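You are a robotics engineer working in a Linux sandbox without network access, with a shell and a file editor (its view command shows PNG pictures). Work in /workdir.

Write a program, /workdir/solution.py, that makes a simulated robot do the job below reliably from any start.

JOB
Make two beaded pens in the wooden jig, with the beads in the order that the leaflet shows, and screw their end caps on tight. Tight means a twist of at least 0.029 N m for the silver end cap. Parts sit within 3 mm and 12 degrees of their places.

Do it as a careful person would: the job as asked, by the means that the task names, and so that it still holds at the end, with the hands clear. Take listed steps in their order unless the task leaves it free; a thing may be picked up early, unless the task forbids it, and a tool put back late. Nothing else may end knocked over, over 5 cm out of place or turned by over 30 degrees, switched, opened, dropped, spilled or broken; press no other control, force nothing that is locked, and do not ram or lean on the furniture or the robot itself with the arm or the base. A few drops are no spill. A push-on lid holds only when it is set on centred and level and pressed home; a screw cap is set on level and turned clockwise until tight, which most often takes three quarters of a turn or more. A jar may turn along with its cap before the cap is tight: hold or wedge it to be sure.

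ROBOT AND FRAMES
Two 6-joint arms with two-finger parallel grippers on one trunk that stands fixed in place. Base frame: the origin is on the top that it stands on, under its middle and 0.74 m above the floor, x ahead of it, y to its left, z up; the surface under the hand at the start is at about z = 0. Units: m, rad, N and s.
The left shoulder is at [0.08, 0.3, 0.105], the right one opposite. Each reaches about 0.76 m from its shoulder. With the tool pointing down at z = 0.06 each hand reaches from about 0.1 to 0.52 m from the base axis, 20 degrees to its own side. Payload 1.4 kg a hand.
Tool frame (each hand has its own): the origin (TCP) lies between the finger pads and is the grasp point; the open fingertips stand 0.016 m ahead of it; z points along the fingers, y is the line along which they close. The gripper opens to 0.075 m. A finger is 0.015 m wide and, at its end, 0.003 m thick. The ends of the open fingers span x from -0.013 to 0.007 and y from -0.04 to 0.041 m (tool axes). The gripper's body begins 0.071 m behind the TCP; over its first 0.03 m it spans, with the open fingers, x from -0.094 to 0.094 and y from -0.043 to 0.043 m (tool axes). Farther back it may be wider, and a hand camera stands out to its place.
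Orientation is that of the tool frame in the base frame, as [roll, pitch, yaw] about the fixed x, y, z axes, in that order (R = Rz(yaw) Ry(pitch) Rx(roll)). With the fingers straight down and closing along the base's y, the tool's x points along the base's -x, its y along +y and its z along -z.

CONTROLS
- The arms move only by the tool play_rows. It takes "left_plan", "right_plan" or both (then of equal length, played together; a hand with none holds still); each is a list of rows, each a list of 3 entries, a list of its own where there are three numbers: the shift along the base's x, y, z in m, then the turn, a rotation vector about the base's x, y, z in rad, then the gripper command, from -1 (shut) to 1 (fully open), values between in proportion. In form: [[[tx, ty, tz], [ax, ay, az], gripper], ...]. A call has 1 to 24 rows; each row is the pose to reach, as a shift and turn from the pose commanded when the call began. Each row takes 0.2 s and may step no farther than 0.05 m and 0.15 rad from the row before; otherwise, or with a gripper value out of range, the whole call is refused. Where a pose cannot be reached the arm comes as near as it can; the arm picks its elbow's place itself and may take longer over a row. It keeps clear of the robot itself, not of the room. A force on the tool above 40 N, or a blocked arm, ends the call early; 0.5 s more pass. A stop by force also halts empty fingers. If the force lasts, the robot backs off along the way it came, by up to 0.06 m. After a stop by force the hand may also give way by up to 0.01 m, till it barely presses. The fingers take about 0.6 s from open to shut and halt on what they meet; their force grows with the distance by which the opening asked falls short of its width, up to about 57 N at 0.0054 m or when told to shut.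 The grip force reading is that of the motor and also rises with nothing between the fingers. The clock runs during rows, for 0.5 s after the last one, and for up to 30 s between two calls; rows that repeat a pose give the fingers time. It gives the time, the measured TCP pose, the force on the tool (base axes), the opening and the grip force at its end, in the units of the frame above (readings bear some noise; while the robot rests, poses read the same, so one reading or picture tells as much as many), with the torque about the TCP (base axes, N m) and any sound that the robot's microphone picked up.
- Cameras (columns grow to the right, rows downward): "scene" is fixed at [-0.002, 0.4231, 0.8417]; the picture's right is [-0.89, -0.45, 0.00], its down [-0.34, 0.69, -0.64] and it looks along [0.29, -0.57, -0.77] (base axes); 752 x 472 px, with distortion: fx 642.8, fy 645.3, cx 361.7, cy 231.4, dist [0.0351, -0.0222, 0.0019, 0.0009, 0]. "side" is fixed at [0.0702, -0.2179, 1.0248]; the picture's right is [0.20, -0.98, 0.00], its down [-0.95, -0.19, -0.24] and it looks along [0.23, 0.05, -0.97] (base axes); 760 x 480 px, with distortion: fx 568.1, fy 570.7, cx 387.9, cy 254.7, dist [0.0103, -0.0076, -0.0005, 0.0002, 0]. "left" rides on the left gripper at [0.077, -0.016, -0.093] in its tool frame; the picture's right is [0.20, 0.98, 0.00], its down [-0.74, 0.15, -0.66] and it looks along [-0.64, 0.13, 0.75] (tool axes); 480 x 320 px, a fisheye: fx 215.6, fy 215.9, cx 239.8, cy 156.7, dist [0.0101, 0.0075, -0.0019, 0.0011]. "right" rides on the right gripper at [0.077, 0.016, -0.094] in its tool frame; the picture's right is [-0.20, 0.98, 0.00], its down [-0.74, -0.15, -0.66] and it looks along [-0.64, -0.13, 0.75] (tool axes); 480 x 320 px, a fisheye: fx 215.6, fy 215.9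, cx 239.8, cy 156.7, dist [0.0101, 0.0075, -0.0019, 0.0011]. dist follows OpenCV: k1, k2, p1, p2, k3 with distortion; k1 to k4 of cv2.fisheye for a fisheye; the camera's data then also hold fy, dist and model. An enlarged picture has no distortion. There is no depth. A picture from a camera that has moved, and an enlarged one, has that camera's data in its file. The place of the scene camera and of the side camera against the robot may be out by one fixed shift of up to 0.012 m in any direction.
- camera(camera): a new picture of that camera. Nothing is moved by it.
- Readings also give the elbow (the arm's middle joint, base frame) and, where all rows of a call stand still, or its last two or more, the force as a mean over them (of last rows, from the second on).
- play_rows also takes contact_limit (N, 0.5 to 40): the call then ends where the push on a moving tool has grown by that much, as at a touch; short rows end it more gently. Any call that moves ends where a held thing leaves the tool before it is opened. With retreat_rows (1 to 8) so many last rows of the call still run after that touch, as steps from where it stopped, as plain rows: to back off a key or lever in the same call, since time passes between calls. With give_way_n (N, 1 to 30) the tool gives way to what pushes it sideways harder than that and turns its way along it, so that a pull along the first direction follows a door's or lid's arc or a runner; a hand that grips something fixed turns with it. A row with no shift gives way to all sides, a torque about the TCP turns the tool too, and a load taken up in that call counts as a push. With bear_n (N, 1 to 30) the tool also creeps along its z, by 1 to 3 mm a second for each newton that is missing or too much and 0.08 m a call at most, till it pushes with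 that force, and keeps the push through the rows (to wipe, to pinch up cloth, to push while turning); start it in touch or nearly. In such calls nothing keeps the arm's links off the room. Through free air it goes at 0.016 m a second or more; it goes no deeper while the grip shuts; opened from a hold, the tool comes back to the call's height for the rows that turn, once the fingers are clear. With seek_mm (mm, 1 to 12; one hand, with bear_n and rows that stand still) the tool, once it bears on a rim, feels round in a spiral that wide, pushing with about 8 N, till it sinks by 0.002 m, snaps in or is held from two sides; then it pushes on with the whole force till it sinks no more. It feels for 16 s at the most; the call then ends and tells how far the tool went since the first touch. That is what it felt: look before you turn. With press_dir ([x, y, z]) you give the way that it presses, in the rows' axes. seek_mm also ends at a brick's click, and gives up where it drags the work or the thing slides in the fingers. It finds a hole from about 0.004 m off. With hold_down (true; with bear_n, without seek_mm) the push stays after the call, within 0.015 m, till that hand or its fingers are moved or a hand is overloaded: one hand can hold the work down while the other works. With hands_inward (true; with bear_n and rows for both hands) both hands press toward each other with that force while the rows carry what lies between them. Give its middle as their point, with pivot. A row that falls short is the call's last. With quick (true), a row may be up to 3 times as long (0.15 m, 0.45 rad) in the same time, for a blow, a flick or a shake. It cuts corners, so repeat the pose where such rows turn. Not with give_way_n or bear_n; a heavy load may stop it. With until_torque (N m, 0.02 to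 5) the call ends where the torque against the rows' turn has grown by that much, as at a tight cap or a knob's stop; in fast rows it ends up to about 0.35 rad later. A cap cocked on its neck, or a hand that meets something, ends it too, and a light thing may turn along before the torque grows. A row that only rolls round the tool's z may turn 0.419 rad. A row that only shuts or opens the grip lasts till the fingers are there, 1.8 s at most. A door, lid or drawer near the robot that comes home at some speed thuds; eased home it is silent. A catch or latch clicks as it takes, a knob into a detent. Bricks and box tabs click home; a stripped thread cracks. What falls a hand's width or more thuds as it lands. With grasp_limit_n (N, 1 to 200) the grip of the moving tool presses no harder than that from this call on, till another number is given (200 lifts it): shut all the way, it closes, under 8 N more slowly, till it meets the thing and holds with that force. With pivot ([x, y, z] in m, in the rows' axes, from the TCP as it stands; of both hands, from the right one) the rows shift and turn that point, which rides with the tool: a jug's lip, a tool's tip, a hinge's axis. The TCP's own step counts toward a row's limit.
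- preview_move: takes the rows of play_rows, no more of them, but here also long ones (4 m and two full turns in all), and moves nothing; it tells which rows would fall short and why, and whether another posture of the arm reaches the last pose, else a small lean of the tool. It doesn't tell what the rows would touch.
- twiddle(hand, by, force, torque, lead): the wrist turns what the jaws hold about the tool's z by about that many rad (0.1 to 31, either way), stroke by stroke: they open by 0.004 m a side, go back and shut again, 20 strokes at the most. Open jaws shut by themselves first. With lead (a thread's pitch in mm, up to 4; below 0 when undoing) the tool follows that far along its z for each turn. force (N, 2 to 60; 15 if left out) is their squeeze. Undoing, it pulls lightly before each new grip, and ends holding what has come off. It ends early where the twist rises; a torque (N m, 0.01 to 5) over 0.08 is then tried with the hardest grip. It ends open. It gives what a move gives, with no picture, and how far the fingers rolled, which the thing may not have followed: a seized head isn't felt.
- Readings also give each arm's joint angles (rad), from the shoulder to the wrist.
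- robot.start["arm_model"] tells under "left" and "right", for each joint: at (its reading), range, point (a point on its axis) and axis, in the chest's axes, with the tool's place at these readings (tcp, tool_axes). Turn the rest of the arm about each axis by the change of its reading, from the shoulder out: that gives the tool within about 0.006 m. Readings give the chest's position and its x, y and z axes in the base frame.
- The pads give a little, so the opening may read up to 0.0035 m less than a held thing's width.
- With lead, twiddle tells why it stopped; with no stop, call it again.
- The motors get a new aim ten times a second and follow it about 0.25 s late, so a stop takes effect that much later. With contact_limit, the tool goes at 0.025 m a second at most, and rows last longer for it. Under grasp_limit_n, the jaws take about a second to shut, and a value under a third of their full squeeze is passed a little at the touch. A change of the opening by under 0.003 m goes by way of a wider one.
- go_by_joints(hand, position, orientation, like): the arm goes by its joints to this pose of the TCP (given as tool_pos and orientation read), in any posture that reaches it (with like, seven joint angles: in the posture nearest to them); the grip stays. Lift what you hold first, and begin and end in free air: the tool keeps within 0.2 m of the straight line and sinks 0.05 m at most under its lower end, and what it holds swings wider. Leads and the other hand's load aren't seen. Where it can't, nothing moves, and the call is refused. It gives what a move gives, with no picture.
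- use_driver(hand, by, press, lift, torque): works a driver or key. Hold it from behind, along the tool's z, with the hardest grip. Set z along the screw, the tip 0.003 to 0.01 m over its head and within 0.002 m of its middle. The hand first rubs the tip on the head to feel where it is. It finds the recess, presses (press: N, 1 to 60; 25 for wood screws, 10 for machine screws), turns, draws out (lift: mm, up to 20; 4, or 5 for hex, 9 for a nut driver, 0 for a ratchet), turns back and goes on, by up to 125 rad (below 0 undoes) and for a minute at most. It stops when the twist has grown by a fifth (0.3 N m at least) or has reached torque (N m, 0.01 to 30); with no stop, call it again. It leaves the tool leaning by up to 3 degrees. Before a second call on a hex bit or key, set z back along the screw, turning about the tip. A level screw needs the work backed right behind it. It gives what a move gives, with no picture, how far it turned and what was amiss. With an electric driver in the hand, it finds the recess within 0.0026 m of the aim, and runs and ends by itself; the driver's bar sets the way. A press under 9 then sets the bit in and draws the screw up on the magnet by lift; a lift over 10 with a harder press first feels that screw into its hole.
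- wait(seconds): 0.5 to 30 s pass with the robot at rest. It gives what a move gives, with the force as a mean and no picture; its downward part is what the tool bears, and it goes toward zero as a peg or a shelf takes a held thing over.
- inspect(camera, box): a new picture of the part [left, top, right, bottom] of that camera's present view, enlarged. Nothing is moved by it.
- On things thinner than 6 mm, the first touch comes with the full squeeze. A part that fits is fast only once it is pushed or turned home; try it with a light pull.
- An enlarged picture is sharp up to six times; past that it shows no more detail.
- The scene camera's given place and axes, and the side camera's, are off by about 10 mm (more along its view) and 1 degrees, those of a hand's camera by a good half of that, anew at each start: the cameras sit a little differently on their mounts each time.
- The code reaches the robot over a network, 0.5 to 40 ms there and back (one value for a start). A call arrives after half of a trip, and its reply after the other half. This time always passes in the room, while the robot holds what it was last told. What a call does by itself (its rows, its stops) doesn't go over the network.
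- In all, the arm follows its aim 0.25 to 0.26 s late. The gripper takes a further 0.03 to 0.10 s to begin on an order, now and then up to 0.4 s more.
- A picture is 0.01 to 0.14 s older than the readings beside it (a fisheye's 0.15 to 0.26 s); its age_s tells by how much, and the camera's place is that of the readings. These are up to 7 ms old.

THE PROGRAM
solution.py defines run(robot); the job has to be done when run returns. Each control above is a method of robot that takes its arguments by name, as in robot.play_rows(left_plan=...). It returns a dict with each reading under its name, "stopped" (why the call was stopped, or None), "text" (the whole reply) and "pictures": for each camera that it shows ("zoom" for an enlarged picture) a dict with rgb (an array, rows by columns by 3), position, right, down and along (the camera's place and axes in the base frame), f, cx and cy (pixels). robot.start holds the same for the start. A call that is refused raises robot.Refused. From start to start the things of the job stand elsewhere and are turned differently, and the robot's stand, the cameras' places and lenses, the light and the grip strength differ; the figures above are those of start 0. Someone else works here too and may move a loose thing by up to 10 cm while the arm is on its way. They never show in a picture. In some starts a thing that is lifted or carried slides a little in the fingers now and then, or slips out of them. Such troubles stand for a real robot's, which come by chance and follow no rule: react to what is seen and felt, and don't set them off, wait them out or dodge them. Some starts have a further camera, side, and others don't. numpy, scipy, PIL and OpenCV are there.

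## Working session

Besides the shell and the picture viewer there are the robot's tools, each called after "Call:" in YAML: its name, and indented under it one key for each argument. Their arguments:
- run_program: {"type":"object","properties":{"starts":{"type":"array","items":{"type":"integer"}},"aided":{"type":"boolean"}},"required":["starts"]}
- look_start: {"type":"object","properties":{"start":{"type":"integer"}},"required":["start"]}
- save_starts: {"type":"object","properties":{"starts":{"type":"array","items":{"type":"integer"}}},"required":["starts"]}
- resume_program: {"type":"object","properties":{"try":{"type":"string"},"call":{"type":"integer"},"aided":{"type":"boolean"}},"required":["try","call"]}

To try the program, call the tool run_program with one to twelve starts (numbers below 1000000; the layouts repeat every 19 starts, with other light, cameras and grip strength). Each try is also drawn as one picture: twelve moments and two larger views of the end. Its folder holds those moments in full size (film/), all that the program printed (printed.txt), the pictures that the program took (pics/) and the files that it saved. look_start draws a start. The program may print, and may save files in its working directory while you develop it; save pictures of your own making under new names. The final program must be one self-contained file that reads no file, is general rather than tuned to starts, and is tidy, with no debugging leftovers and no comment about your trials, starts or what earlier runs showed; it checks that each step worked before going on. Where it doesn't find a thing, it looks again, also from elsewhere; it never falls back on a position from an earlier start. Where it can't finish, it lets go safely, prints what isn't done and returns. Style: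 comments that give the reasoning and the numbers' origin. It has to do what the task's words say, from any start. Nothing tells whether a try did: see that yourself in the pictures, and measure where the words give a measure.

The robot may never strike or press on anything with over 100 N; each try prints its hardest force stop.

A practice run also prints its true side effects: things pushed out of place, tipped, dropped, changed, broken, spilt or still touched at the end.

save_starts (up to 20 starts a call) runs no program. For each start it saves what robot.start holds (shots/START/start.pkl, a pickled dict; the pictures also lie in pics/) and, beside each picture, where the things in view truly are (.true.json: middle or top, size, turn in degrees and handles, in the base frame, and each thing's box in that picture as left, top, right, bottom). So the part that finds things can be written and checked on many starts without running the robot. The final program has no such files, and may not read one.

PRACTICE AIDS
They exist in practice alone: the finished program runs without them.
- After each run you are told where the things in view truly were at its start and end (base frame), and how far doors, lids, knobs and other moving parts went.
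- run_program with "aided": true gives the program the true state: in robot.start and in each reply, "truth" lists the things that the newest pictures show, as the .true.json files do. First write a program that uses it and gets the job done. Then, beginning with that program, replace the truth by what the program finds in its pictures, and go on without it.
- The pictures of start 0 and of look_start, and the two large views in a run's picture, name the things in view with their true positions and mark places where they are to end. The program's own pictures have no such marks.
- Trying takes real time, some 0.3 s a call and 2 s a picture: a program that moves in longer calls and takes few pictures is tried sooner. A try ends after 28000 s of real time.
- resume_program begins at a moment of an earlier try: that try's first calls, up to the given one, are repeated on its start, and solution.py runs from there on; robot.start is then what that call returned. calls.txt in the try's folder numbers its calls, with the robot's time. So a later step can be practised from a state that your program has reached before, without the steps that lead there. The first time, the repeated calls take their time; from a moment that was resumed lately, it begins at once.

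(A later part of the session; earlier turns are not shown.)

```bash
cd /workdir; cat src/a_geom.py src/b_arm.py
```

```text
"""Make two beaded pens in the jig: blanks, purple, daisy, yellow and pink beads, end caps.

The arms read several degrees wrong and their joints stick, so the program first calibrates
them against the beads lying on the table, and then fits every part under the eyes of both
hand cameras: one hand carries the part, the other watches from the side.
Lengths are in metres and angles in radians; MM turns millimetres into metres.
"""
import copy
import itertools
from collections import Counter, namedtuple
from functools import cached_property

import cv2
import numpy as np
from scipy import ndimage
from scipy.sparse.csgraph import shortest_path
from scipy.spatial import cKDTree
from scipy.spatial.transform import Rotation

MM = 0.001
EX, EY, UP = np.eye(3)


class Trouble(Exception):
    """A step did not work out; the caller tries again or gives the job up."""


class Lost(Trouble):
    """Something is not where it was thought to be; the table has to be looked over again."""


# ---------------------------------------------------------------- geometry

def norm(v):
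    return np.linalg.norm(v, axis=-1)


def unit(v):
    return np.asarray(v, float) / (norm(v)[..., None] + 1e-12)


def turn(vector):
    return Rotation.from_rotvec(vector).as_matrix()


def turn_of(matrix):
    return Rotation.from_matrix(matrix).as_rotvec()


def heading(yaw):
    return np.array([np.cos(yaw), np.sin(yaw), 0.0])


def bearing(v):
    return np.arctan2(v[..., 1], v[..., 0])


def wrap(angle):
    return (angle + np.pi) % (2 * np.pi) - np.pi


def level(v):
    return np.asarray(v) * [1.0, 1.0, 0.0]


def attitude(yaw, tilt, bank=0.0):
    """Tool axes with the fingers leaning by tilt from straight down toward the heading yaw, and sideways by bank."""
    return turn(UP * yaw) @ turn(-EY * tilt) @ np.diag([-1.0, 1.0, -1.0]) @ turn(EX * bank)


def frame_about(axis, toward=EX):
    """Axes whose z is the given one and whose x lies as near to `toward` as it can."""
    z = unit(axis)
    y = np.cross(z, toward)
    y = unit(y if norm(y) > 0.1 else np.cross(z, np.roll(toward, 1)))
    return np.column_stack([np.cross(y, z), y, z])


class Chain:
    """Kinematics of one arm, for one posture or a stack of them."""

    JOINTS = [0, 1, 3, 4, 5, 6]     # of the seven angles that are read, the third is a dummy

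    def __init__(self, start, side):
        model = start["arm_model"][side]
        chest, axes = np.array(start["chest position"]), np.array(start["chest axes"])
        self.rest = np.array(model["at"])[self.JOINTS]
        self.low, self.high = np.array(model["range"])[self.JOINTS].T
        self.low[2] = 0.42      # the arm is stretched out at 0.38, and cannot be steered about there
        self.points = np.array(model["point"])[self.JOINTS] @ axes + chest
        self.axes = unit(np.array(model["axis"])[self.JOINTS] @ axes)
        self.tcp = np.array(model["tcp"]) @ axes + chest
        self.tool = turn(turn_of((np.array(model["tool_axes"]) @ axes).T))
        self.skew = np.array([np.cross(np.eye(3), a) for a in self.axes])
        self.base = level(self.points[0])

    def moved(self, shift, lean):
        """The same arm on a base that is shifted and leans."""
        other, R = copy.copy(self), turn(lean)
        other.points, other.tcp = ((p - self.base) @ R.T + self.base + shift for p in (self.points, self.tcp))
        other.axes, other.tool, other.skew = self.axes @ R.T, R @ self.tool, R @ self.skew @ R.T
        return other

    def forward(self, q):
        """TCP, tool axes, and each joint's place and axis."""
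        angle = (np.asarray(q) - self.rest)[..., None, None]
        step = np.eye(3) + np.sin(angle) * self.skew + (1 - np.cos(angle)) * (self.skew @ self.skew)
        R, at = step[..., 0, :, :], np.broadcast_to(self.points[0], np.shape(q)[:-1] + (3,))
        places, axes = [at], [R @ self.axes[0]]
        for j in range(1, 6):
            at = at + R @ (self.points[j] - self.points[j - 1])
            R = R @ step[..., j, :, :]
            places.append(at)
            axes.append(R @ self.axes[j])
        return at + R @ (self.tcp - self.points[5]), R @ self.tool, np.stack(places, -2), np.stack(axes, -2)

    def pose(self, q):
        return self.forward(q)[:2]

    def jacobian(self, q, point=np.zeros(3)):
        """Pose of a point of the tool, and its shift and turn for each joint."""
        p, R, places, axes = self.forward(q)
        p = p + R @ point
        return p, R, np.concatenate([np.cross(axes, p[..., None, :] - places), axes], -1).swapaxes(-1, -2)

    def solve(self, p, R, low, high, seed=None):
        """Postures between low and high that come nearest to a stack of poses, and which of them get there."""
        p, R = np.reshape(p, (-1, 3)), np.reshape(R, (-1, 3, 3))
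        q = np.tile(self.rest if seed is None else seed, (len(p), 1))
        if seed is None:
            # The first joint aims at the wrist; the last makes up the rest of the heading.
            wrist = p + R @ (self.tool.T @ (self.points[5] - self.tcp + 0.055 * UP))
            swing = wrap(bearing(wrist - self.base) - bearing(self.points[5] - self.base))
            roll = wrap(bearing(R[:, :, 1]) - bearing(self.tool[:, 1]) - swing)
            q[:, 0] += swing * np.sign(self.axes[0, 2])
            q[:, 5] += roll * np.sign(self.axes[5, 2])
        weight, live = np.array([1, 1, 1, 0.1, 0.1, 0.1]), np.arange(len(p))
        q, reached = np.clip(q, low, high), np.zeros(len(p), bool)
        for _ in range(25):
            now, axes, J = self.jacobian(q[live])
            error = np.c_[p[live] - now, turn_of(R[live] @ axes.swapaxes(1, 2))] * weight
            reached[live] = norm(error) < 1e-5
            Jt, free = (J * weight[:, None]).swapaxes(1, 2), True
            for _ in range(2):
                # Joints that the step would take past their ends are left out of it.
                Jt = Jt * free
                step = np.linalg.solve(Jt @ Jt.swapaxes(1, 2) + 1e-5 * np.eye(6), Jt @ error[..., None])[..., 0]
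                free = np.where(step > 0, q[live] < high, q[live] > low)[..., None]
            q[live] = np.clip(q[live] + step * 0.4 / np.maximum(np.abs(step).max(1, keepdims=True), 0.4), low, high)
            live = live[np.abs(step).max(1) > 1e-5]
            if not len(live):
                break
        return q, reached

    def gravity(self, q):
        """Gravity's torque on each joint (kg m), for rough masses of upper arm, forearm and hand."""
        p, R, places, axes = self.forward(q)
        lumps = ((1.3, (places[..., 1, :] + places[..., 2, :]) / 2, 2),
                 (1.0, (places[..., 2, :] + places[..., 3, :]) / 2, 3),
                 (1.0, p + R @ [-0.04, 0.0, -0.14], 6))
        return sum(mass * (np.cross(at[..., None, :] - places, -UP) * axes).sum(-1) * (np.arange(6) < borne)
                   for mass, at, borne in lumps)


# ---------------------------------------------------------------- pictures

class View:
    """One picture of a hand camera, placed by the arm's calibration."""

    def __init__(self, arm, picture):
        self.arm, self.q, self.width = arm, arm.q, arm.width
        self.rgb = np.ascontiguousarray(picture["rgb"])
        self.size = np.array(self.rgb.shape[1::-1])
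        self.focal = np.array([picture["f"], picture.get("fy", picture["f"])])
        self.centre = np.array([picture["cx"], picture["cy"]])
        self.fisheye = picture["dist"] if picture.get("model") == "fisheye" else None
        self.place()

    def place(self):
        self.tcp, self.tool = self.arm.pose(self.q)
        self.eye, self.axes = self.arm.camera(self.q)

    @cached_property
    def edges(self):
        return Edges(self)

    @property
    def grid(self):
        return np.dstack(np.meshgrid(*map(np.arange, self.size)))

    @cached_property
    def logs(self):
        """log(red / green), log(blue / green) and log(green) of each pixel."""
        r, g, b = cv2.split(np.log(cv2.GaussianBlur(self.rgb.astype(np.float32), (0, 0), 0.7) + 4))
        return np.dstack([r - g, b - g, g])

    def tint(self):
        return self.logs - self.arm.wood

    def bend(self, angle):
        k, t = self.fisheye, angle * angle
        return angle * (1 + t * (k[0] + t * (k[1] + t * (k[2] + t * k[3]))))

    def pixel(self, d):
        """Where a direction, given in the camera's axes, shows."""
        if self.fisheye is None:
            return d[..., :2] / np.maximum(d[..., 2:], 1e-6) * self.focal + self.centre
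        off = norm(d[..., :2])[..., None] + 1e-12
        return d[..., :2] / off * self.bend(np.arctan2(off, d[..., 2:])) * self.focal + self.centre

    def project(self, points):
        return self.pixel((np.asarray(points) - self.eye) @ self.axes)

    def direction(self, pixels):
        """The direction of pixels in the camera's axes."""
        xy = (np.asarray(pixels, float) - self.centre) / self.focal
        if self.fisheye is None:
            return unit(np.concatenate([xy, np.ones_like(xy[..., :1])], -1))
        angle = bent = norm(xy)[..., None] + 1e-12
        for _ in range(6):
            angle = angle * bent / self.bend(angle)
        return np.concatenate([xy / bent * np.sin(angle), np.cos(angle)], -1)

    def ray(self, pixels):
        return self.direction(pixels) @ self.axes.T

    def on_plane(self, pixels, height):
        ray = self.ray(pixels)
        return self.eye + ray * (height - self.eye[2]) / np.minimum(ray[..., 2:], -1e-3)

    def holds(self, pixels, border=1):
        return ((pixels >= border) & (pixels <= self.size - 1 - border)).all(-1)

    def sample(self, image, pixels):
        pixels = np.asarray(pixels, np.float32)
        flat = pixels if pixels.ndim == 3 else pixels[None]
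        out = cv2.remap(image, flat, None, cv2.INTER_LINEAR, borderMode=cv2.BORDER_REPLICATE)
        return out if pixels.ndim == 3 else out[0]


# ---------------------------------------------------------------- the arms

OPEN = 0.075
ROW_SHIFT, ROW_TURN = 0.045, 0.14       # a little under the limits of one row
ROWS_PER_CALL = 20                      # keeps a call's whole turn under half a circle
PLAY = np.array([2.5, 0.4, 0.2, 0.4, 1.3, 0.4]) / 1000      # each link trails its motor by so much
FRICTION = np.array([4, 8, 5.5, 4.5, 4.5, 4.5]) / 1000      # and each motor its command
FEW_JOINTS = [list(c) for count in (1, 2, 3) for c in itertools.combinations(range(5), count)]


class Arm:
    """One arm. Postures named q are the motors' readings less their play; `true` corrects them."""

    def __init__(self, rig, side):
        self.rig, self.side = rig, side
        start = rig.robot.start
        self.chain = Chain(start, side)
        self.q = self.chain.rest
        self.note(start)
        self.aim, self.jaws = self.q, 1.0
        p, R = self.chain.pose(self.q)
        picture = start["pictures"][side]
        axes = np.column_stack([picture["right"], picture["down"], picture["along"]])
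        self.mount = R.T @ (np.array(picture["position"]) - p), turn(turn_of(R.T @ axes))
        self.correct(np.zeros(24))
        self.wide = View(self, picture)
        self.lag = np.array([-FRICTION, FRICTION])
        self.wood = None        # the table's colour to this camera
        self.clear = None       # the pixels of its wide picture that the open hand leaves free
        self.grip = None
        self.barred = []        # postures that it could not get to, or saw too little from

    def correct(self, errors):
        """Take on the joints' offsets and flex under gravity, and the shift and turn of camera and base."""
        self.errors, self.offset, self.flex = errors, errors[:6], errors[6:12]
        self.lens, self.lens_axes = self.mount[0] + errors[12:15], turn(errors[15:18]) @ self.mount[1]
        self.model = self.chain.moved(errors[18:21], errors[21:])

    def note(self, reply):
        """Fuse the joint angles (rounded to 1 mrad) with the pose (0.1 mm and 0.8 mrad of noise)."""
        q = np.array(reply[self.side + "_joint angles"])[Chain.JOINTS]
        p, R, J = self.chain.jacobian(q)
        read = Rotation.from_euler("xyz", reply[self.side + "_orientation"]).as_matrix()
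        weight = 1 / np.repeat([0.1 * MM, 0.0008], 3)
        miss = np.r_[reply[self.side + "_tool_pos"] - p, turn_of(read @ R.T)] * weight
        self.motors = q + np.linalg.lstsq(np.r_[J * weight[:, None], np.eye(6) / 0.00035],
                                          np.r_[miss, np.zeros(6)], rcond=None)[0]
        self.q = np.clip(self.q, self.motors - PLAY, self.motors + PLAY)
        self.width = reply[self.side + "_gripper_width"]
        self.force = np.array(reply[self.side + "_contact_force"])

    def true(self, q):
        return q + self.offset + self.flex * self.chain.gravity(q)

    def reading(self, true):
        """What the motors read in a true posture."""
        q = true - self.offset
        return q - self.flex * self.chain.gravity(q - self.flex * self.chain.gravity(q))

    def pose(self, q=None):
        return self.model.pose(self.true(self.q if q is None else q))

    def postures(self, p, R, near=None):
        """Postures for a stack of true poses, and which of them can be taken."""
        low, high = self.chain.low + 0.03, self.chain.high - 0.03
        error = self.true(self.chain.rest) - self.chain.rest
        true, reached = self.model.solve(p, R, low + error, high + error, None if near is None else self.true(near))
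        return np.clip(self.reading(true), low - 0.02, high + 0.02), reached & (self.leeway(self.reading(true)) > 0.01)

    def dread(self, q):
        """A cost for postures near those that did not serve."""
        return sum(8.0 * (np.abs(q - barred).max(-1) < 0.25) for barred in self.barred)

    def leeway(self, q):
        return np.minimum(q - self.chain.low, self.chain.high - q).min(-1)

    def camera(self, q=None):
        p, R = self.pose(q)
        return p + R @ self.lens, R @ self.lens_axes

    def look(self):
        self.rig.settle()
        return View(self, self.rig.robot.camera(camera=self.side)["pictures"][self.side])

    def enlarge(self, centre, half):
        """An enlarged picture about a pixel of the wide one."""
        self.rig.settle()
        centre = np.clip(np.round(centre), half, self.wide.size - half)
        box = [int(v) for v in np.r_[centre - half, centre + half]]
        return View(self, self.rig.robot.inspect(camera=self.side, box=box)["pictures"]["zoom"])

    def zoom(self, point, radius):
        """An enlarged picture of what lies within radius of the point; 80 px give the full detail."""
        eye, axes = self.camera()
        half = np.clip(self.wide.focal[0] * radius / norm(point - eye), 40, 150)
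        return self.enlarge(self.wide.pixel((point - eye) @ axes), int(half))

    def rows_to(self, waypoints):
        """Postures from the present aim through the waypoints, a row apart."""
        rows, last = [], self.aim
        for q in waypoints:
            for count in itertools.count(1):
                steps = np.linspace(last, q, count + 1)
                p, R = self.chain.pose(steps)
                if norm(np.diff(p, axis=0)).max() < ROW_SHIFT and \
                        norm(turn_of(R[1:] @ R[:-1].swapaxes(1, 2))).max() < ROW_TURN:
                    break
            rows, last = rows + list(steps[1:]), q
        return rows

    def plan(self, rows):
        """Postures as rows for the robot."""
        p0, R0 = self.chain.pose(self.aim)
        return [[(p - p0).tolist(), turn_of(R @ R0.T).tolist(), self.jaws] for p, R in zip(*self.chain.pose(np.array(rows)))]

    def preview(self, waypoints):
        """What the robot, which keeps its own distance from itself, says to this way."""
        rows = self.rows_to(waypoints)
        try:
            return self.rig.robot.preview_move(**{self.side + "_plan": self.plan(rows[::-1][::1 + len(rows) // 24][::-1])})["text"]
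        except self.rig.robot.Refused:
            return ""

    def may_go(self, waypoints):
        reply = self.preview(waypoints)
        log("may", reply[:200]) if "fall short" in reply else None
        return "would meet" not in reply

    def may_stand(self, q):
        reply = self.preview([q])
        return not ("robot's body" in reply and "no clear posture" in reply)

    def astray(self):
        """Whether it is farther from its aim than friction and its weight explain."""
        (p, aimed), (R, wanted) = self.chain.pose(np.array([self.motors, self.aim]))
        return norm(p - aimed) > 25 * MM or norm(turn_of(R @ wanted.T)) > 0.12

    def follow(self, path, **options):
        """Move through postures, each command led by as much as its joint will trail it."""
        path = np.asarray(path)
        step = np.diff(np.r_[[self.q], path], axis=0)
        lead = np.clip(step / 0.001, -1, 1) * (np.ptp(self.lag, axis=0) / 2 + PLAY) + self.lag.mean(0)
        stopped = self.rig.play({self: path + lead}, **options)
        if self.grip and self.width < 4 * MM:
            self.grip = None
            log("slip", self.pose()[0])
            raise Lost("the load has slipped out of the fingers")
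        return stopped

    def line(self, goal, attitude=None, point=np.zeros(3), pace=12 * MM, **options):
        """Move a point of the tool straight to the goal, by about `pace` a row."""
        p, R = self.pose()
        start, swing = p + R @ point, np.zeros(3) if attitude is None else turn_of(attitude @ R.T)
        count = int(max(norm(goal - start) / pace, norm(swing) / 0.1)) + 1
        share = np.arange(1, count + 1)[:, None] / count
        axes = turn(share * swing) @ R
        return self.follow(self.postures(start + share * (goal - start) - axes @ point, axes, self.q)[0], **options)

    def shift(self, by, **options):
        return self.line(self.pose()[0] + by, **options)

    def step(self, change):
        """Turn some joints by a little; the others are commanded to the middle of their dead band."""
        before, moved = self.motors, change != 0
        way = (change > 0).astype(int), np.arange(6)
        aim = np.where(moved, self.q + change + np.sign(change) * PLAY + self.lag[way], before + self.lag.mean(0))
        self.rig.play({self: [aim]})
        return aim - self.motors, self.motors - before

    def nudge(self, point, goal, across, upright, tries=7):
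        """Bring a point of the tool to the goal within the given distances.

        A joint that is moved at all lands about 1.2 mrad off, so each step moves as few as will do.
        """
        unit_miss = np.array([across, across, upright, 0.03, 0.03, 0.03])
        for _ in range(tries):
            p, _, J = self.model.jacobian(self.true(self.q), point)
            miss, J = np.r_[goal - p, 0, 0, 0] / unit_miss, J / unit_miss[:, None]
            if norm(miss[:2]) < 1 and abs(miss[2]) < 1:
                return
            options = []
            for joints in FEW_JOINTS + [list(range(6))]:
                change = np.zeros(6)
                change[joints] = np.linalg.lstsq(J[:, joints], miss, rcond=None)[0]
                options.append((norm(miss - J @ change) ** 2 + (J[:3, joints] ** 2).sum() * 0.0012 ** 2, change))
            change = min(options, key=lambda option: option[0])[1]
            trailed, crept = self.step(change)
            for j in range(6):
                if change[j]:
                    way = int(change[j] > 0)
                    self.lag[way, j] += 0.15 * (np.clip(trailed[j], -0.02, 0.02) - self.lag[way, j])
                elif abs(crept[j]) > 0.001:
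                    self.lag[:, j] -= 0.15 * np.clip(crept[j], -0.01, 0.01)

    def dip_line(self, point):
        """How a point of the tool moves for each metre that the shoulder alone lowers it, and the joint's turn."""
        way = self.model.jacobian(self.true(self.q), point)[2][:3, 1]
        return -way / way[2], -1 / way[2]

    def dip(self, point, depth):
        """Lower the tool by the shoulder alone, which strays least."""
        self.step(np.eye(6)[1] * depth * self.dip_line(point)[1])

    def set_jaws(self, width):
        """Have the fingers go to this opening with the next move."""
        self.jaws = float(np.clip(2 * width / OPEN - 1, -1, 1))

    def open(self, width):
        self.set_jaws(width)
        self.rig.play({self: [self.aim]})

    def shut(self, force):
        self.jaws = -1.0
        self.rig.play({self: [self.aim]}, grasp_limit_n=force)

    def anchor(self):
        """Rows count from the commanded pose, which no reading tells; going by joints sets it."""
        p, R = self.chain.pose(self.motors)
        self.aim = self.motors
        try:
            self.rig.note(self.rig.robot.go_by_joints(
                hand=self.side, position=p.tolist(), orientation=Rotation.from_matrix(R).as_euler("xyz").tolist()))
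        except self.rig.robot.Refused:
            pass


class Rig:
    """Both arms and the calls that move them."""

    def __init__(self, robot):
        self.robot = robot
        self.arms = [Arm(self, side) for side in ("left", "right")]
        self.still = True

    def other(self, arm):
        return self.arms[arm is self.arms[0]]

    def note(self, reply):
        for arm in self.arms:
            arm.note(reply)
        self.still = False
        return reply

    def settle(self):
        """A picture is up to 0.26 s old, and the arm is only just at rest when a move ends."""
        if not self.still:
            self.note(self.robot.wait(seconds=0.5))
            self.still = True

    def play(self, plans, **options):
        """Move each arm through its waypoints. Returns why it was stopped, or None."""
        plans = {arm: arm.rows_to(waypoints) for arm, waypoints in plans.items()}
        length = max(map(len, plans.values()))
        for first in range(0, length, ROWS_PER_CALL):
            call = {}
            for arm, rows in plans.items():
                rows = (rows + rows[-1:] * (length - len(rows)))[first:first + ROWS_PER_CALL]
                call[arm.side + "_plan"], arm.aim = arm.plan(rows), rows[-1]
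            reply = self.note(self.robot.play_rows(**call, **options))
            if reply["stopped"] or any(arm.astray() for arm in plans):
                log("ASTRAY", reply["stopped"], *[(arm.aim - arm.motors) for arm in plans])
                for arm in plans:
                    arm.anchor()
                return reply["stopped"] or "it fell short"
        return None
```

```bash
cd /workdir; cat src/c_shape.py src/d_calib.py
```

```text
# ---------------------------------------------------------------- shapes and their outlines

def ring(radius, height, count=48):
    angle = np.arange(count) * 2 * np.pi / count
    return np.column_stack([radius * np.cos(angle), radius * np.sin(angle), np.full(count, height)])


class Kind:
    """A kind of small part: a body of revolution about its bore, measured in pictures (mm)."""

    def __init__(self, name, profile, colour=None):
        self.name, self.colour = name, colour
        profile = np.array(profile) * MM
        self.body = np.concatenate([ring(r, z) for r, z in profile])
        self.radius, self.height = profile[:, 0].max(), np.ptp(profile[:, 1])
        self.ends = profile[[0, -1]]


def bulge(diameter, height, end):
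    """Profile of a bead whose side is an arc from end face to end face."""
    sag = (diameter - end) / 2
    arc = (height ** 2 / 4 + sag ** 2) / (2 * sag)
    return [(diameter / 2 - arc + np.sqrt(arc ** 2 - z ** 2), z) for z in np.linspace(-height / 2, height / 2, 13)]


# Colours are log(red / green) and log(blue / green) less those of the table, which cancels a camera's cast.
GREY, BOARD, JIG_WOOD = (-0.12, 0.24), (-0.28, 0.24), (0.10, -0.20)
PURPLE = Kind("purple bead", bulge(18, 14.8, 9.2), (0.08, 0.95))
DAISY = Kind("daisy bead", bulge(20.9, 17.8, 10.3))
YELLOW = Kind("yellow bead", bulge(15, 14.1, 12.6), (0.02, -0.85))
PINK = Kind("pink bead", bulge(15.9, 12.6, 9.3), (0.52, 0.62))
CAP = Kind("end cap", [(6.4, -6.5), (6.3, 3.0), (5.3, 5.1), (3.2, 6.0), (0.1, 6.5)])
BEADS = (PURPLE, DAISY, YELLOW, PINK)       # the leaflet's order, from the barrel up
UNDER = dict(zip(BEADS + (CAP,), (None,) + BEADS))
BORE, CHAMFER = 2 * MM, 1.0 * MM            # a bore's radius, and how far down its straight part begins

# A blank from its point up: a cone, a six-sided barrel 11 mm across the flats, and the rod for the beads.
SHOULDER, BARREL_TOP, PEN_LENGTH, ROD = 13 * MM, 88 * MM, 153 * MM, 1.5 * MM
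BARREL, HOLE = 6.2 * MM, 6.8 * MM           # to the corners
CAP_SEAT = 150 * MM                         # where the mouth of a loose cap rests on the thread
SEAT = 5 * MM                               # the height of the point in the rack and in the jig

# A finger as two convex pieces, in tool axes, with y counted outward from the face of its pad.
PAD_CORNER = np.array([7, 0, 15]) * MM
FINGER_TIP = np.array([(7, 0, 15), (-4.5, 0, 15), (-20, 0, -2), (7, 0, -12), (7, 1, 15.6), (7, 2.2, 16),
                       (7, 3.3, 15.4), (-4.5, 2.3, 15.4), (7, 9, -12), (-24, 4, -6)]) * MM
FINGER_ROOT = np.array([(7, 0, -12), (7, 9, -12), (-20, 0, -2), (-24, 4, -6), (-53, 0, -36), (-53, 12, -36),
                        (7, 0, -60), (7, 38, -50), (-100, 0, -58), (-100, 20, -58)]) * MM


def on_finger(points, side, width):
    return points * [1, side, 1] + EY * side * width / 2


def hull(pixels):
    return cv2.convexHull(np.asarray(pixels, np.float32))[:, 0].astype(float)


def trace(corners, closed=True, step=3.0):
    """An outline: rows of x, y and the normal, evenly along a line; outward for a hull."""
    corners = np.r_[corners, corners[:1]] if closed else corners
    legs = np.diff(corners, axis=0)
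    run = np.r_[0, np.cumsum(norm(legs))]
    at = np.arange(step / 2, run[-1], step)
    leg = np.searchsorted(run, at) - 1
    along = unit(legs[leg])
    return np.c_[corners[leg] + along * (at - run[leg])[:, None], along[:, 1], -along[:, 0]]


def outside(outline, covers, margin=3.0):
    """The part of an outline that none of the convex covers hides."""
    for corners in covers:
        along = unit(np.roll(corners, -1, 0) - corners)
        normal = np.c_[along[:, 1], -along[:, 0]]
        outline = outline[(outline[:, :2] @ normal.T - (corners * normal).sum(1)).max(1) > margin]
    return outline


def finger_covers(view, tcp, tool, width, sides=(-1, 1)):
    return [hull(view.project(tcp + on_finger(piece, side, width) @ tool.T))
            for side in sides for piece in (FINGER_TIP, FINGER_ROOT)]


def part_outline(view, kind, centre, axis=UP, mouth=True):
    """The silhouette of a part and, if an open end faces the camera, the mouth of its bore."""
    axes = frame_about(axis)
    outline = trace(hull(view.project(centre + kind.body @ axes.T)))
    facing = unit(view.eye - centre) @ axis
    if mouth and (facing < -0.25 or facing > 0.25 and kind is not CAP):
        circle = ring(BORE, np.sign(facing) * (kind.height / 2 - CHAMFER))
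        outline = np.r_[outline, trace(hull(view.project(centre + circle @ axes.T)))]
    return outline


def shaft_outline(view, low, high, ends=(False, False)):
    """The two sides of a prism between two rings of points, and those of its ends that are free."""
    rings = [view.project(points) for points in (low, high)]
    middles = [pixels.mean(0) for pixels in rings]
    outline = trace(hull(np.concatenate(rings)))
    along = outline[:, 2:] @ unit(middles[1] - middles[0])
    return outline[(np.abs(along) < 0.12) | (along < 0) & ends[0] | (along > 0) & ends[1]]


class Edges:
    """The edges of a picture, and the fitting of outlines to them."""

    BINS = 16
    FAINT = 0.008       # a relative slope of brightness (per px) a little above the wood's grain

    def __init__(self, view):
        self.view = view
        image = cv2.GaussianBlur(view.rgb.astype(np.float32), (0, 0), 1.4)
        light = cv2.blur(image, (41, 41)) + 20
        gx, gy = (cv2.Sobel(image, -1, *order, scale=1 / 8) / light for order in ((1, 0), (0, 1)))
        a, b = (gx * gx - gy * gy).mean(2), 2 * (gx * gy).mean(2)
        slope, angle = np.sqrt(np.hypot(a, b)), np.arctan2(b, a) / 2
        normal = np.dstack([np.cos(angle), np.sin(angle)])
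        normal *= np.where(normal[..., 0] * gx.sum(2) + normal[..., 1] * gy.sum(2) < 0, -1, 1)[..., None]
        grid = view.grid
        ahead, behind = view.sample(slope, grid + normal), view.sample(slope, grid - normal)
        crest = (slope > ahead) & (slope >= behind) & (slope > self.FAINT / 2)
        slope, ahead, behind = slope[crest], ahead[crest], behind[crest]
        self.cells, self.normals = grid[crest], normal[crest]
        self.points = self.cells + self.normals * ((ahead - behind) / (4 * slope - 2 * ahead - 2 * behind))[:, None]
        self.weights = slope ** 2 / (slope ** 2 + self.FAINT ** 2)
        self.tree = cKDTree(np.c_[self.points, 6 * self.normals])
        self.maps = {}

    def map(self, index, dark):
        """How near each pixel is to an edge with the given normal."""
        key = (index % (self.BINS if dark else self.BINS // 2), dark)
        if key not in self.maps:
            agree = self.normals @ heading(index * 2 * np.pi / self.BINS)[:2]
            image = np.zeros(self.view.size[::-1], np.float32)
            image[self.cells[:, 1], self.cells[:, 0]] = \
                self.weights * np.clip(((agree if dark else np.abs(agree)) - 0.88) / 0.07, 0, 1)
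            self.maps[key] = cv2.GaussianBlur(cv2.dilate(image, np.ones((3, 3))), (0, 0), 0.9)
        return self.maps[key]

    def votes(self, outline, reach, dark):
        """The share of the outline that lies on edges, for each shift up to reach."""
        total = np.zeros((2 * reach + 1, 2 * reach + 1), np.float32)
        bins = np.round(bearing(outline[:, 2:]) * self.BINS / (2 * np.pi)).astype(int)
        for (x, y), index in zip(np.round(outline[:, :2]).astype(int) - reach, bins):
            patch = self.map(index, dark)[max(y, 0):max(y + len(total), 0), max(x, 0):max(x + len(total), 0)]
            total[max(-y, 0):, max(-x, 0):][:patch.shape[0], :patch.shape[1]] += patch
        return total / len(outline)

    def nearest(self, outline, dark):
        """For each point of an outline, how far along its normal the nearest like edge is, and its weight."""
        found = [self.tree.query(outline * [1, 1, 6 * sign, 6 * sign]) for sign in ((1,) if dark else (1, -1))]
        index = np.choose(np.argmin([f[0] for f in found], 0), [f[1] for f in found])
        gap = self.points[index] - outline[:, :2]
        agree = np.abs((self.normals[index] * outline[:, 2:]).sum(1))
        return (gap * outline[:, 2:]).sum(1), self.weights[index] * (agree > 0.9) * (norm(gap) < 4)

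    def fit(self, outline, anchor, reach, grow=0.0, swing=0.0, dark=False):
        """Shift the outline onto the edges, scaling and turning it about the anchor within grow and swing.

        With dark, the inside has to be the darker side. Returns the anchor's new place, the scale,
        the turn, and the share of the outline that was found (0 to 1).
        """
        outline = outline[self.view.holds(outline[:, :2], 3)]
        if len(outline) < 8 or len(self.points) < 8:
            return Fit(anchor, 1.0, 0.0, 0.0)
        spot, normal = (outline[:, :2] - anchor) @ [1, 1j], outline[:, 2:] @ [1, 1j]
        extent, reach = np.abs(spot).max(), int(reach)

        def placed(shift, warp):
            rows = np.c_[spot * np.exp(warp) + shift, normal * np.exp(1j * warp.imag)]
            return rows.view(float) + np.r_[anchor, 0, 0]

        def tried(limit):
            return np.linspace(-limit, limit, 1 + 2 * int(limit * extent / 3 + 0.7)) * (limit * extent > 0.9)

        lure = 1 - 0.12 * (np.hypot(*np.mgrid[-reach:reach + 1, -reach:reach + 1]) / reach) ** 2
        best = -1
        for option in (tried(grow)[:, None] + 1j * tried(swing)).ravel():
            votes = self.votes(placed(0, option)[::1 + len(spot) // 150], reach, dark) * lure
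            if votes.max() > best:
                y, x = np.unravel_index(votes.argmax(), votes.shape)
                best, warp, shift = votes.max(), option, x - reach + 1j * (y - reach)
        firmness = np.diag([0.05, 0.05, 1 / (grow + 1e-5) ** 2, 1 / (swing + 1e-5) ** 2])
        for slack in (2.0, 1.5, 1.0, 0.8, 0.8):
            now = placed(shift, warp)
            gap, weight = self.nearest(now, dark)
            weight = weight / (1 + (gap / slack) ** 2)
            lever = spot * np.conj(normal)
            J = np.c_[now[:, 2:], lever.real, -lever.imag]
            step = np.linalg.solve(J.T * weight @ J + firmness,
                                   J.T @ (weight * gap) - firmness @ [0, 0, warp.real, warp.imag])
            shift, warp = shift + step[0] + 1j * step[1], warp + step[2] + 1j * step[3]
        gap, weight = self.nearest(placed(shift, warp), dark)
        return Fit(anchor + [shift.real, shift.imag], np.exp(warp.real), warp.imag,
                   np.mean(weight * np.exp(-(gap / 1.5) ** 2)))


Fit = namedtuple("Fit", "pixel scale turn share")


# ---------------------------------------------------------------- calibration

BOARD_TOP = 10 * MM
Sighting = namedtuple("Sighting", "view direction spread")      # in the camera's axes; spread in rad


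def wood_colour(views):
    """The table's colour as this camera renders it: the median of all brownish pixels."""
    logs = np.concatenate([view.logs[:150:3, 60:-60:3].reshape(-1, 3) for view in views])
    brown = (logs[:, 0] > 0.03) & (logs[:, 0] - logs[:, 1] > 0.3) & (logs[:, 1] > -0.7)
    return np.median(logs[brown], 0)


def like(tint, colour, spread):
    """How near each pixel's colour is to the given one, from 0 to 1."""
    return np.exp(-0.5 * ((tint[..., 0] - colour[0]) ** 2 + (tint[..., 1] - colour[1]) ** 2) / spread ** 2)


def bare(tint):
    """Pixels that show the table or a bead board."""
    red, blue, light = np.moveaxis(tint, -1, 0)
    wood = (np.abs(red + 0.5 * blue) < 0.06) & (blue > -0.14) & (blue < 0.12)
    return (wood | (like(tint, BOARD, 0.07) > 0.5) & (red < -0.21)) & (light > -1.0)


def share_of(tint, colour):
    """How much of each pixel is of a strong colour, whatever dull colour it is blended with."""
    red, blue = tint[..., 0], tint[..., 1]
    along = (red * colour[0] + blue * colour[1]) / (colour[0] ** 2 + colour[1] ** 2)
    across = (red * colour[1] - blue * colour[0]) / np.hypot(*colour)
    return along * (np.abs(across) < 0.1 + 0.16 * along) * (tint[..., 2] > -1.9)


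def coloured_beads(view, kind):
    """Pixels of the round patches of a bead's colour and size that have the table round them."""
    tint = view.tint()
    share, table = share_of(tint, kind.colour), bare(tint)
    count, labels, stats, centres = cv2.connectedComponentsWithStats((share > 0.5).astype(np.uint8))
    found = []
    for label in range(1, count):
        if stats[label, 4] < 12 or not view.holds(centres[label], stats[label, 2:4].max() / 2 + 2):
            continue
        patch = np.zeros_like(labels, np.uint8)
        cv2.fillConvexPoly(patch, hull(np.argwhere(labels == label)[:, ::-1]).astype(int), 1)
        pixels = np.argwhere(patch)[:, ::-1]
        centre = pixels.mean(0)
        expected = hull(view.project(view.on_plane(centre, kind.height / 2) + kind.body))
        thin, long = np.sqrt(np.linalg.eigvalsh(np.cov(pixels.T)))
        round_it = cv2.dilate(patch, np.ones((11, 11))) > cv2.dilate(patch, np.ones((5, 5)))
        if 0.55 < len(pixels) / (cv2.contourArea(expected.astype(np.float32)) + 1e-6) < 1.7 and long < 1.45 * thin \
                and share[labels == label].max() > 0.78 and table[round_it].mean() > 0.4:
            found.append(centre)
    return found


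def fingertip(view, side, reach):
    """Where the corner of a finger's pad shows in its own hand's camera: first by its dark shape, then by its edges."""
    corner = view.project(view.tcp + view.tool @ on_finger(PAD_CORNER, side, view.width))
    cover = finger_covers(view, view.tcp, view.tool, view.width, [side])[0] - corner
    value = cv2.blur(view.rgb.max(2), (3, 3)).astype(float)
    inside = cv2.fillConvexPoly(np.zeros((81, 81)), np.round(cover + 40).astype(int), 1)
    rim = (inside - cv2.GaussianBlur(inside, (0, 0), 6)) * (np.hypot(*np.mgrid[-40:41, -40:41]) < 36)
    rim /= np.where(rim > 0, rim[rim > 0].sum(), -rim[rim < 0].sum())
    finger, table = np.percentile(value, [3, 60])
    score = cv2.filter2D(np.clip(1.5 - 2 * (value - finger) / (table - finger), 0, 1), -1, rim)
    start = view.grid[np.unravel_index(np.argmax(score * (norm(view.grid - corner) < reach)), score.shape)]
    outline = trace(cover + start, step=1.5)
    return view.edges.fit(outline[norm(outline[:, :2] - start) < 40], start, 5, swing=0.1, dark=True)


def robust_fit(misses, start, centre, spread, slack, rounds):
    """Gauss-Newton with Cauchy's weights on pairs of misses, each value held near its centre by its spread."""
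    x = start.copy()
    for _ in range(rounds):
        miss = misses(x)
        J = np.array([(misses(x + step) - miss).ravel() for step in np.diag(spread * 1e-4)]).T * 1e4
        weight = np.repeat(1 / (1 + (norm(miss) / (3 * slack)) ** 2), 2) / slack
        x -= spread * np.linalg.solve(J.T * weight @ J + np.eye(len(x)),
                                      J.T @ (weight * miss.ravel()) + (x - centre) / spread)
    misses(x)
    return x


class Calibration:
    """Bundle adjustment of both arms' errors against things that are seen from several postures."""

    SPREAD = np.r_[0.012, 0.015, 0.012, 0.04, 0.035, 0.035,     # joint offsets: 2 to 6 degrees, most in the wrist
                   1e-6, 0.015, 0.015, 0.05, 0.03, 1e-6,        # flex per kg m
                   [0.006] * 3, [0.01] * 3,                     # the camera's shift and turn
                   0.012, 0.004, 0.004, 0.008, 0.015, 1e-6]     # the base's shift and lean

    def __init__(self, rig):
        self.arms = rig.arms
        self.tips = []      # (point in the tool's axes, sighting)

    def solve(self, marks, slack=1.0, rounds=3):
        """Fit the arms and the places of the marks: things with a centre, sightings and a known height."""
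        groups = []
        for arm in self.arms:
            seen = [(i, s) for i, mark in enumerate(marks) for s in mark.sightings if s.view.arm is arm]
            tips = [(point, s) for point, s in self.tips if s.view.arm is arm]
            both = [s for _, s in seen + tips]
            groups.append((np.array([i for i, _ in seen], int), np.reshape([s.view.q for _, s in seen], (-1, 6)),
                           np.reshape([point for point, _ in tips], (-1, 3)),
                           np.reshape([s.direction for s in both], (-1, 3)), np.array([s.spread for s in both])))
        cameras = {}

        def misses(x):
            centres, out = x[48:].reshape(-1, 3), []
            for arm, errors, (index, q, tips, directions, spreads) in zip(self.arms, x[:48].reshape(2, 24), groups):
                if cameras.get(arm, [None])[0] != errors.tobytes():
                    arm.correct(errors.copy())
                    # The fingertips are read only some millimetres wrong in the starting posture.
                    home = (arm.pose(arm.chain.rest)[0] - arm.chain.tcp)[:2] / (5 * MM)
                    cameras[arm] = errors.tobytes(), *arm.camera(q), home
                _, eye, axes, home = cameras[arm]
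                towards = np.r_[np.einsum("ni,nij->nj", centres[index] - eye, axes), (tips - arm.lens) @ arm.lens_axes]
                out += [(unit(towards) - directions)[:, :2] / spreads[:, None], [home]]
            return np.concatenate(out)

        heights = [mark.expected_height() for mark in marks]
        x = robust_fit(misses, np.concatenate([arm.errors for arm in self.arms] + [mark.centre for mark in marks]),
                       np.concatenate([np.zeros(48)] + [[*m.centre[:2], z] for m, (z, _) in zip(marks, heights)]),
                       np.concatenate([self.SPREAD] * 2 + [[0.1, 0.1, leeway] for _, leeway in heights]), slack, rounds)
        for mark, centre in zip(marks, x[48:].reshape(-1, 3)):
            mark.centre = centre


class Part:
    """A bead or cap as far as it is known."""

    def __init__(self, kind, centre, sightings=(), axis=UP):
        self.kind, self.centre, self.sightings = kind, centre, list(sightings)
        self.axis, self.floor = axis, None
        self.examined = False   # whether its axis has been made sure of
        self.failed = []        # attitudes in which a hand did not get it

    def rest(self):
        """How high its middle is above what it rests on."""
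        return -(self.kind.body @ frame_about(self.axis)[2]).min()

    def points(self):
        return self.centre + self.kind.body[::5] @ frame_about(self.axis).T

    def expected_height(self):
        """The height of its middle, and how far that may be off."""
        if self.floor is None:
            return self.kind.height / 2 + BOARD_TOP / 3, 5 * MM
        return self.floor + self.kind.height / 2, 0.5 * MM


def gather(kind, sightings, radius):
    """Group sightings by where their rays come down: the fullest group first, one sighting a view."""
    parts, height = [], kind.height / 2 + BOARD_TOP / 3
    while len(sightings) > 1:
        eyes = np.array([s.view.eye for s in sightings])
        rays = np.array([s.view.axes @ s.direction for s in sightings])
        spots = eyes + rays * ((height - eyes[:, 2]) / rays[:, 2])[:, None]
        apart = norm(np.cross(spots[:, None] - eyes, rays))
        weight = np.exp(-(apart / radius) ** 2)
        best = weight.sum(1).argmax()
        members = {id(sightings[i].view): i for i in np.argsort(-apart[best]) if apart[best, i] < 1.5 * radius}
        members = list(members.values())
        if len(members) < 2:
            break
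        parts.append(Part(kind, np.median(spots[members], 0), [sightings[i] for i in members]))
        sightings = [s for i, s in enumerate(sightings) if i not in members]
    return parts
```

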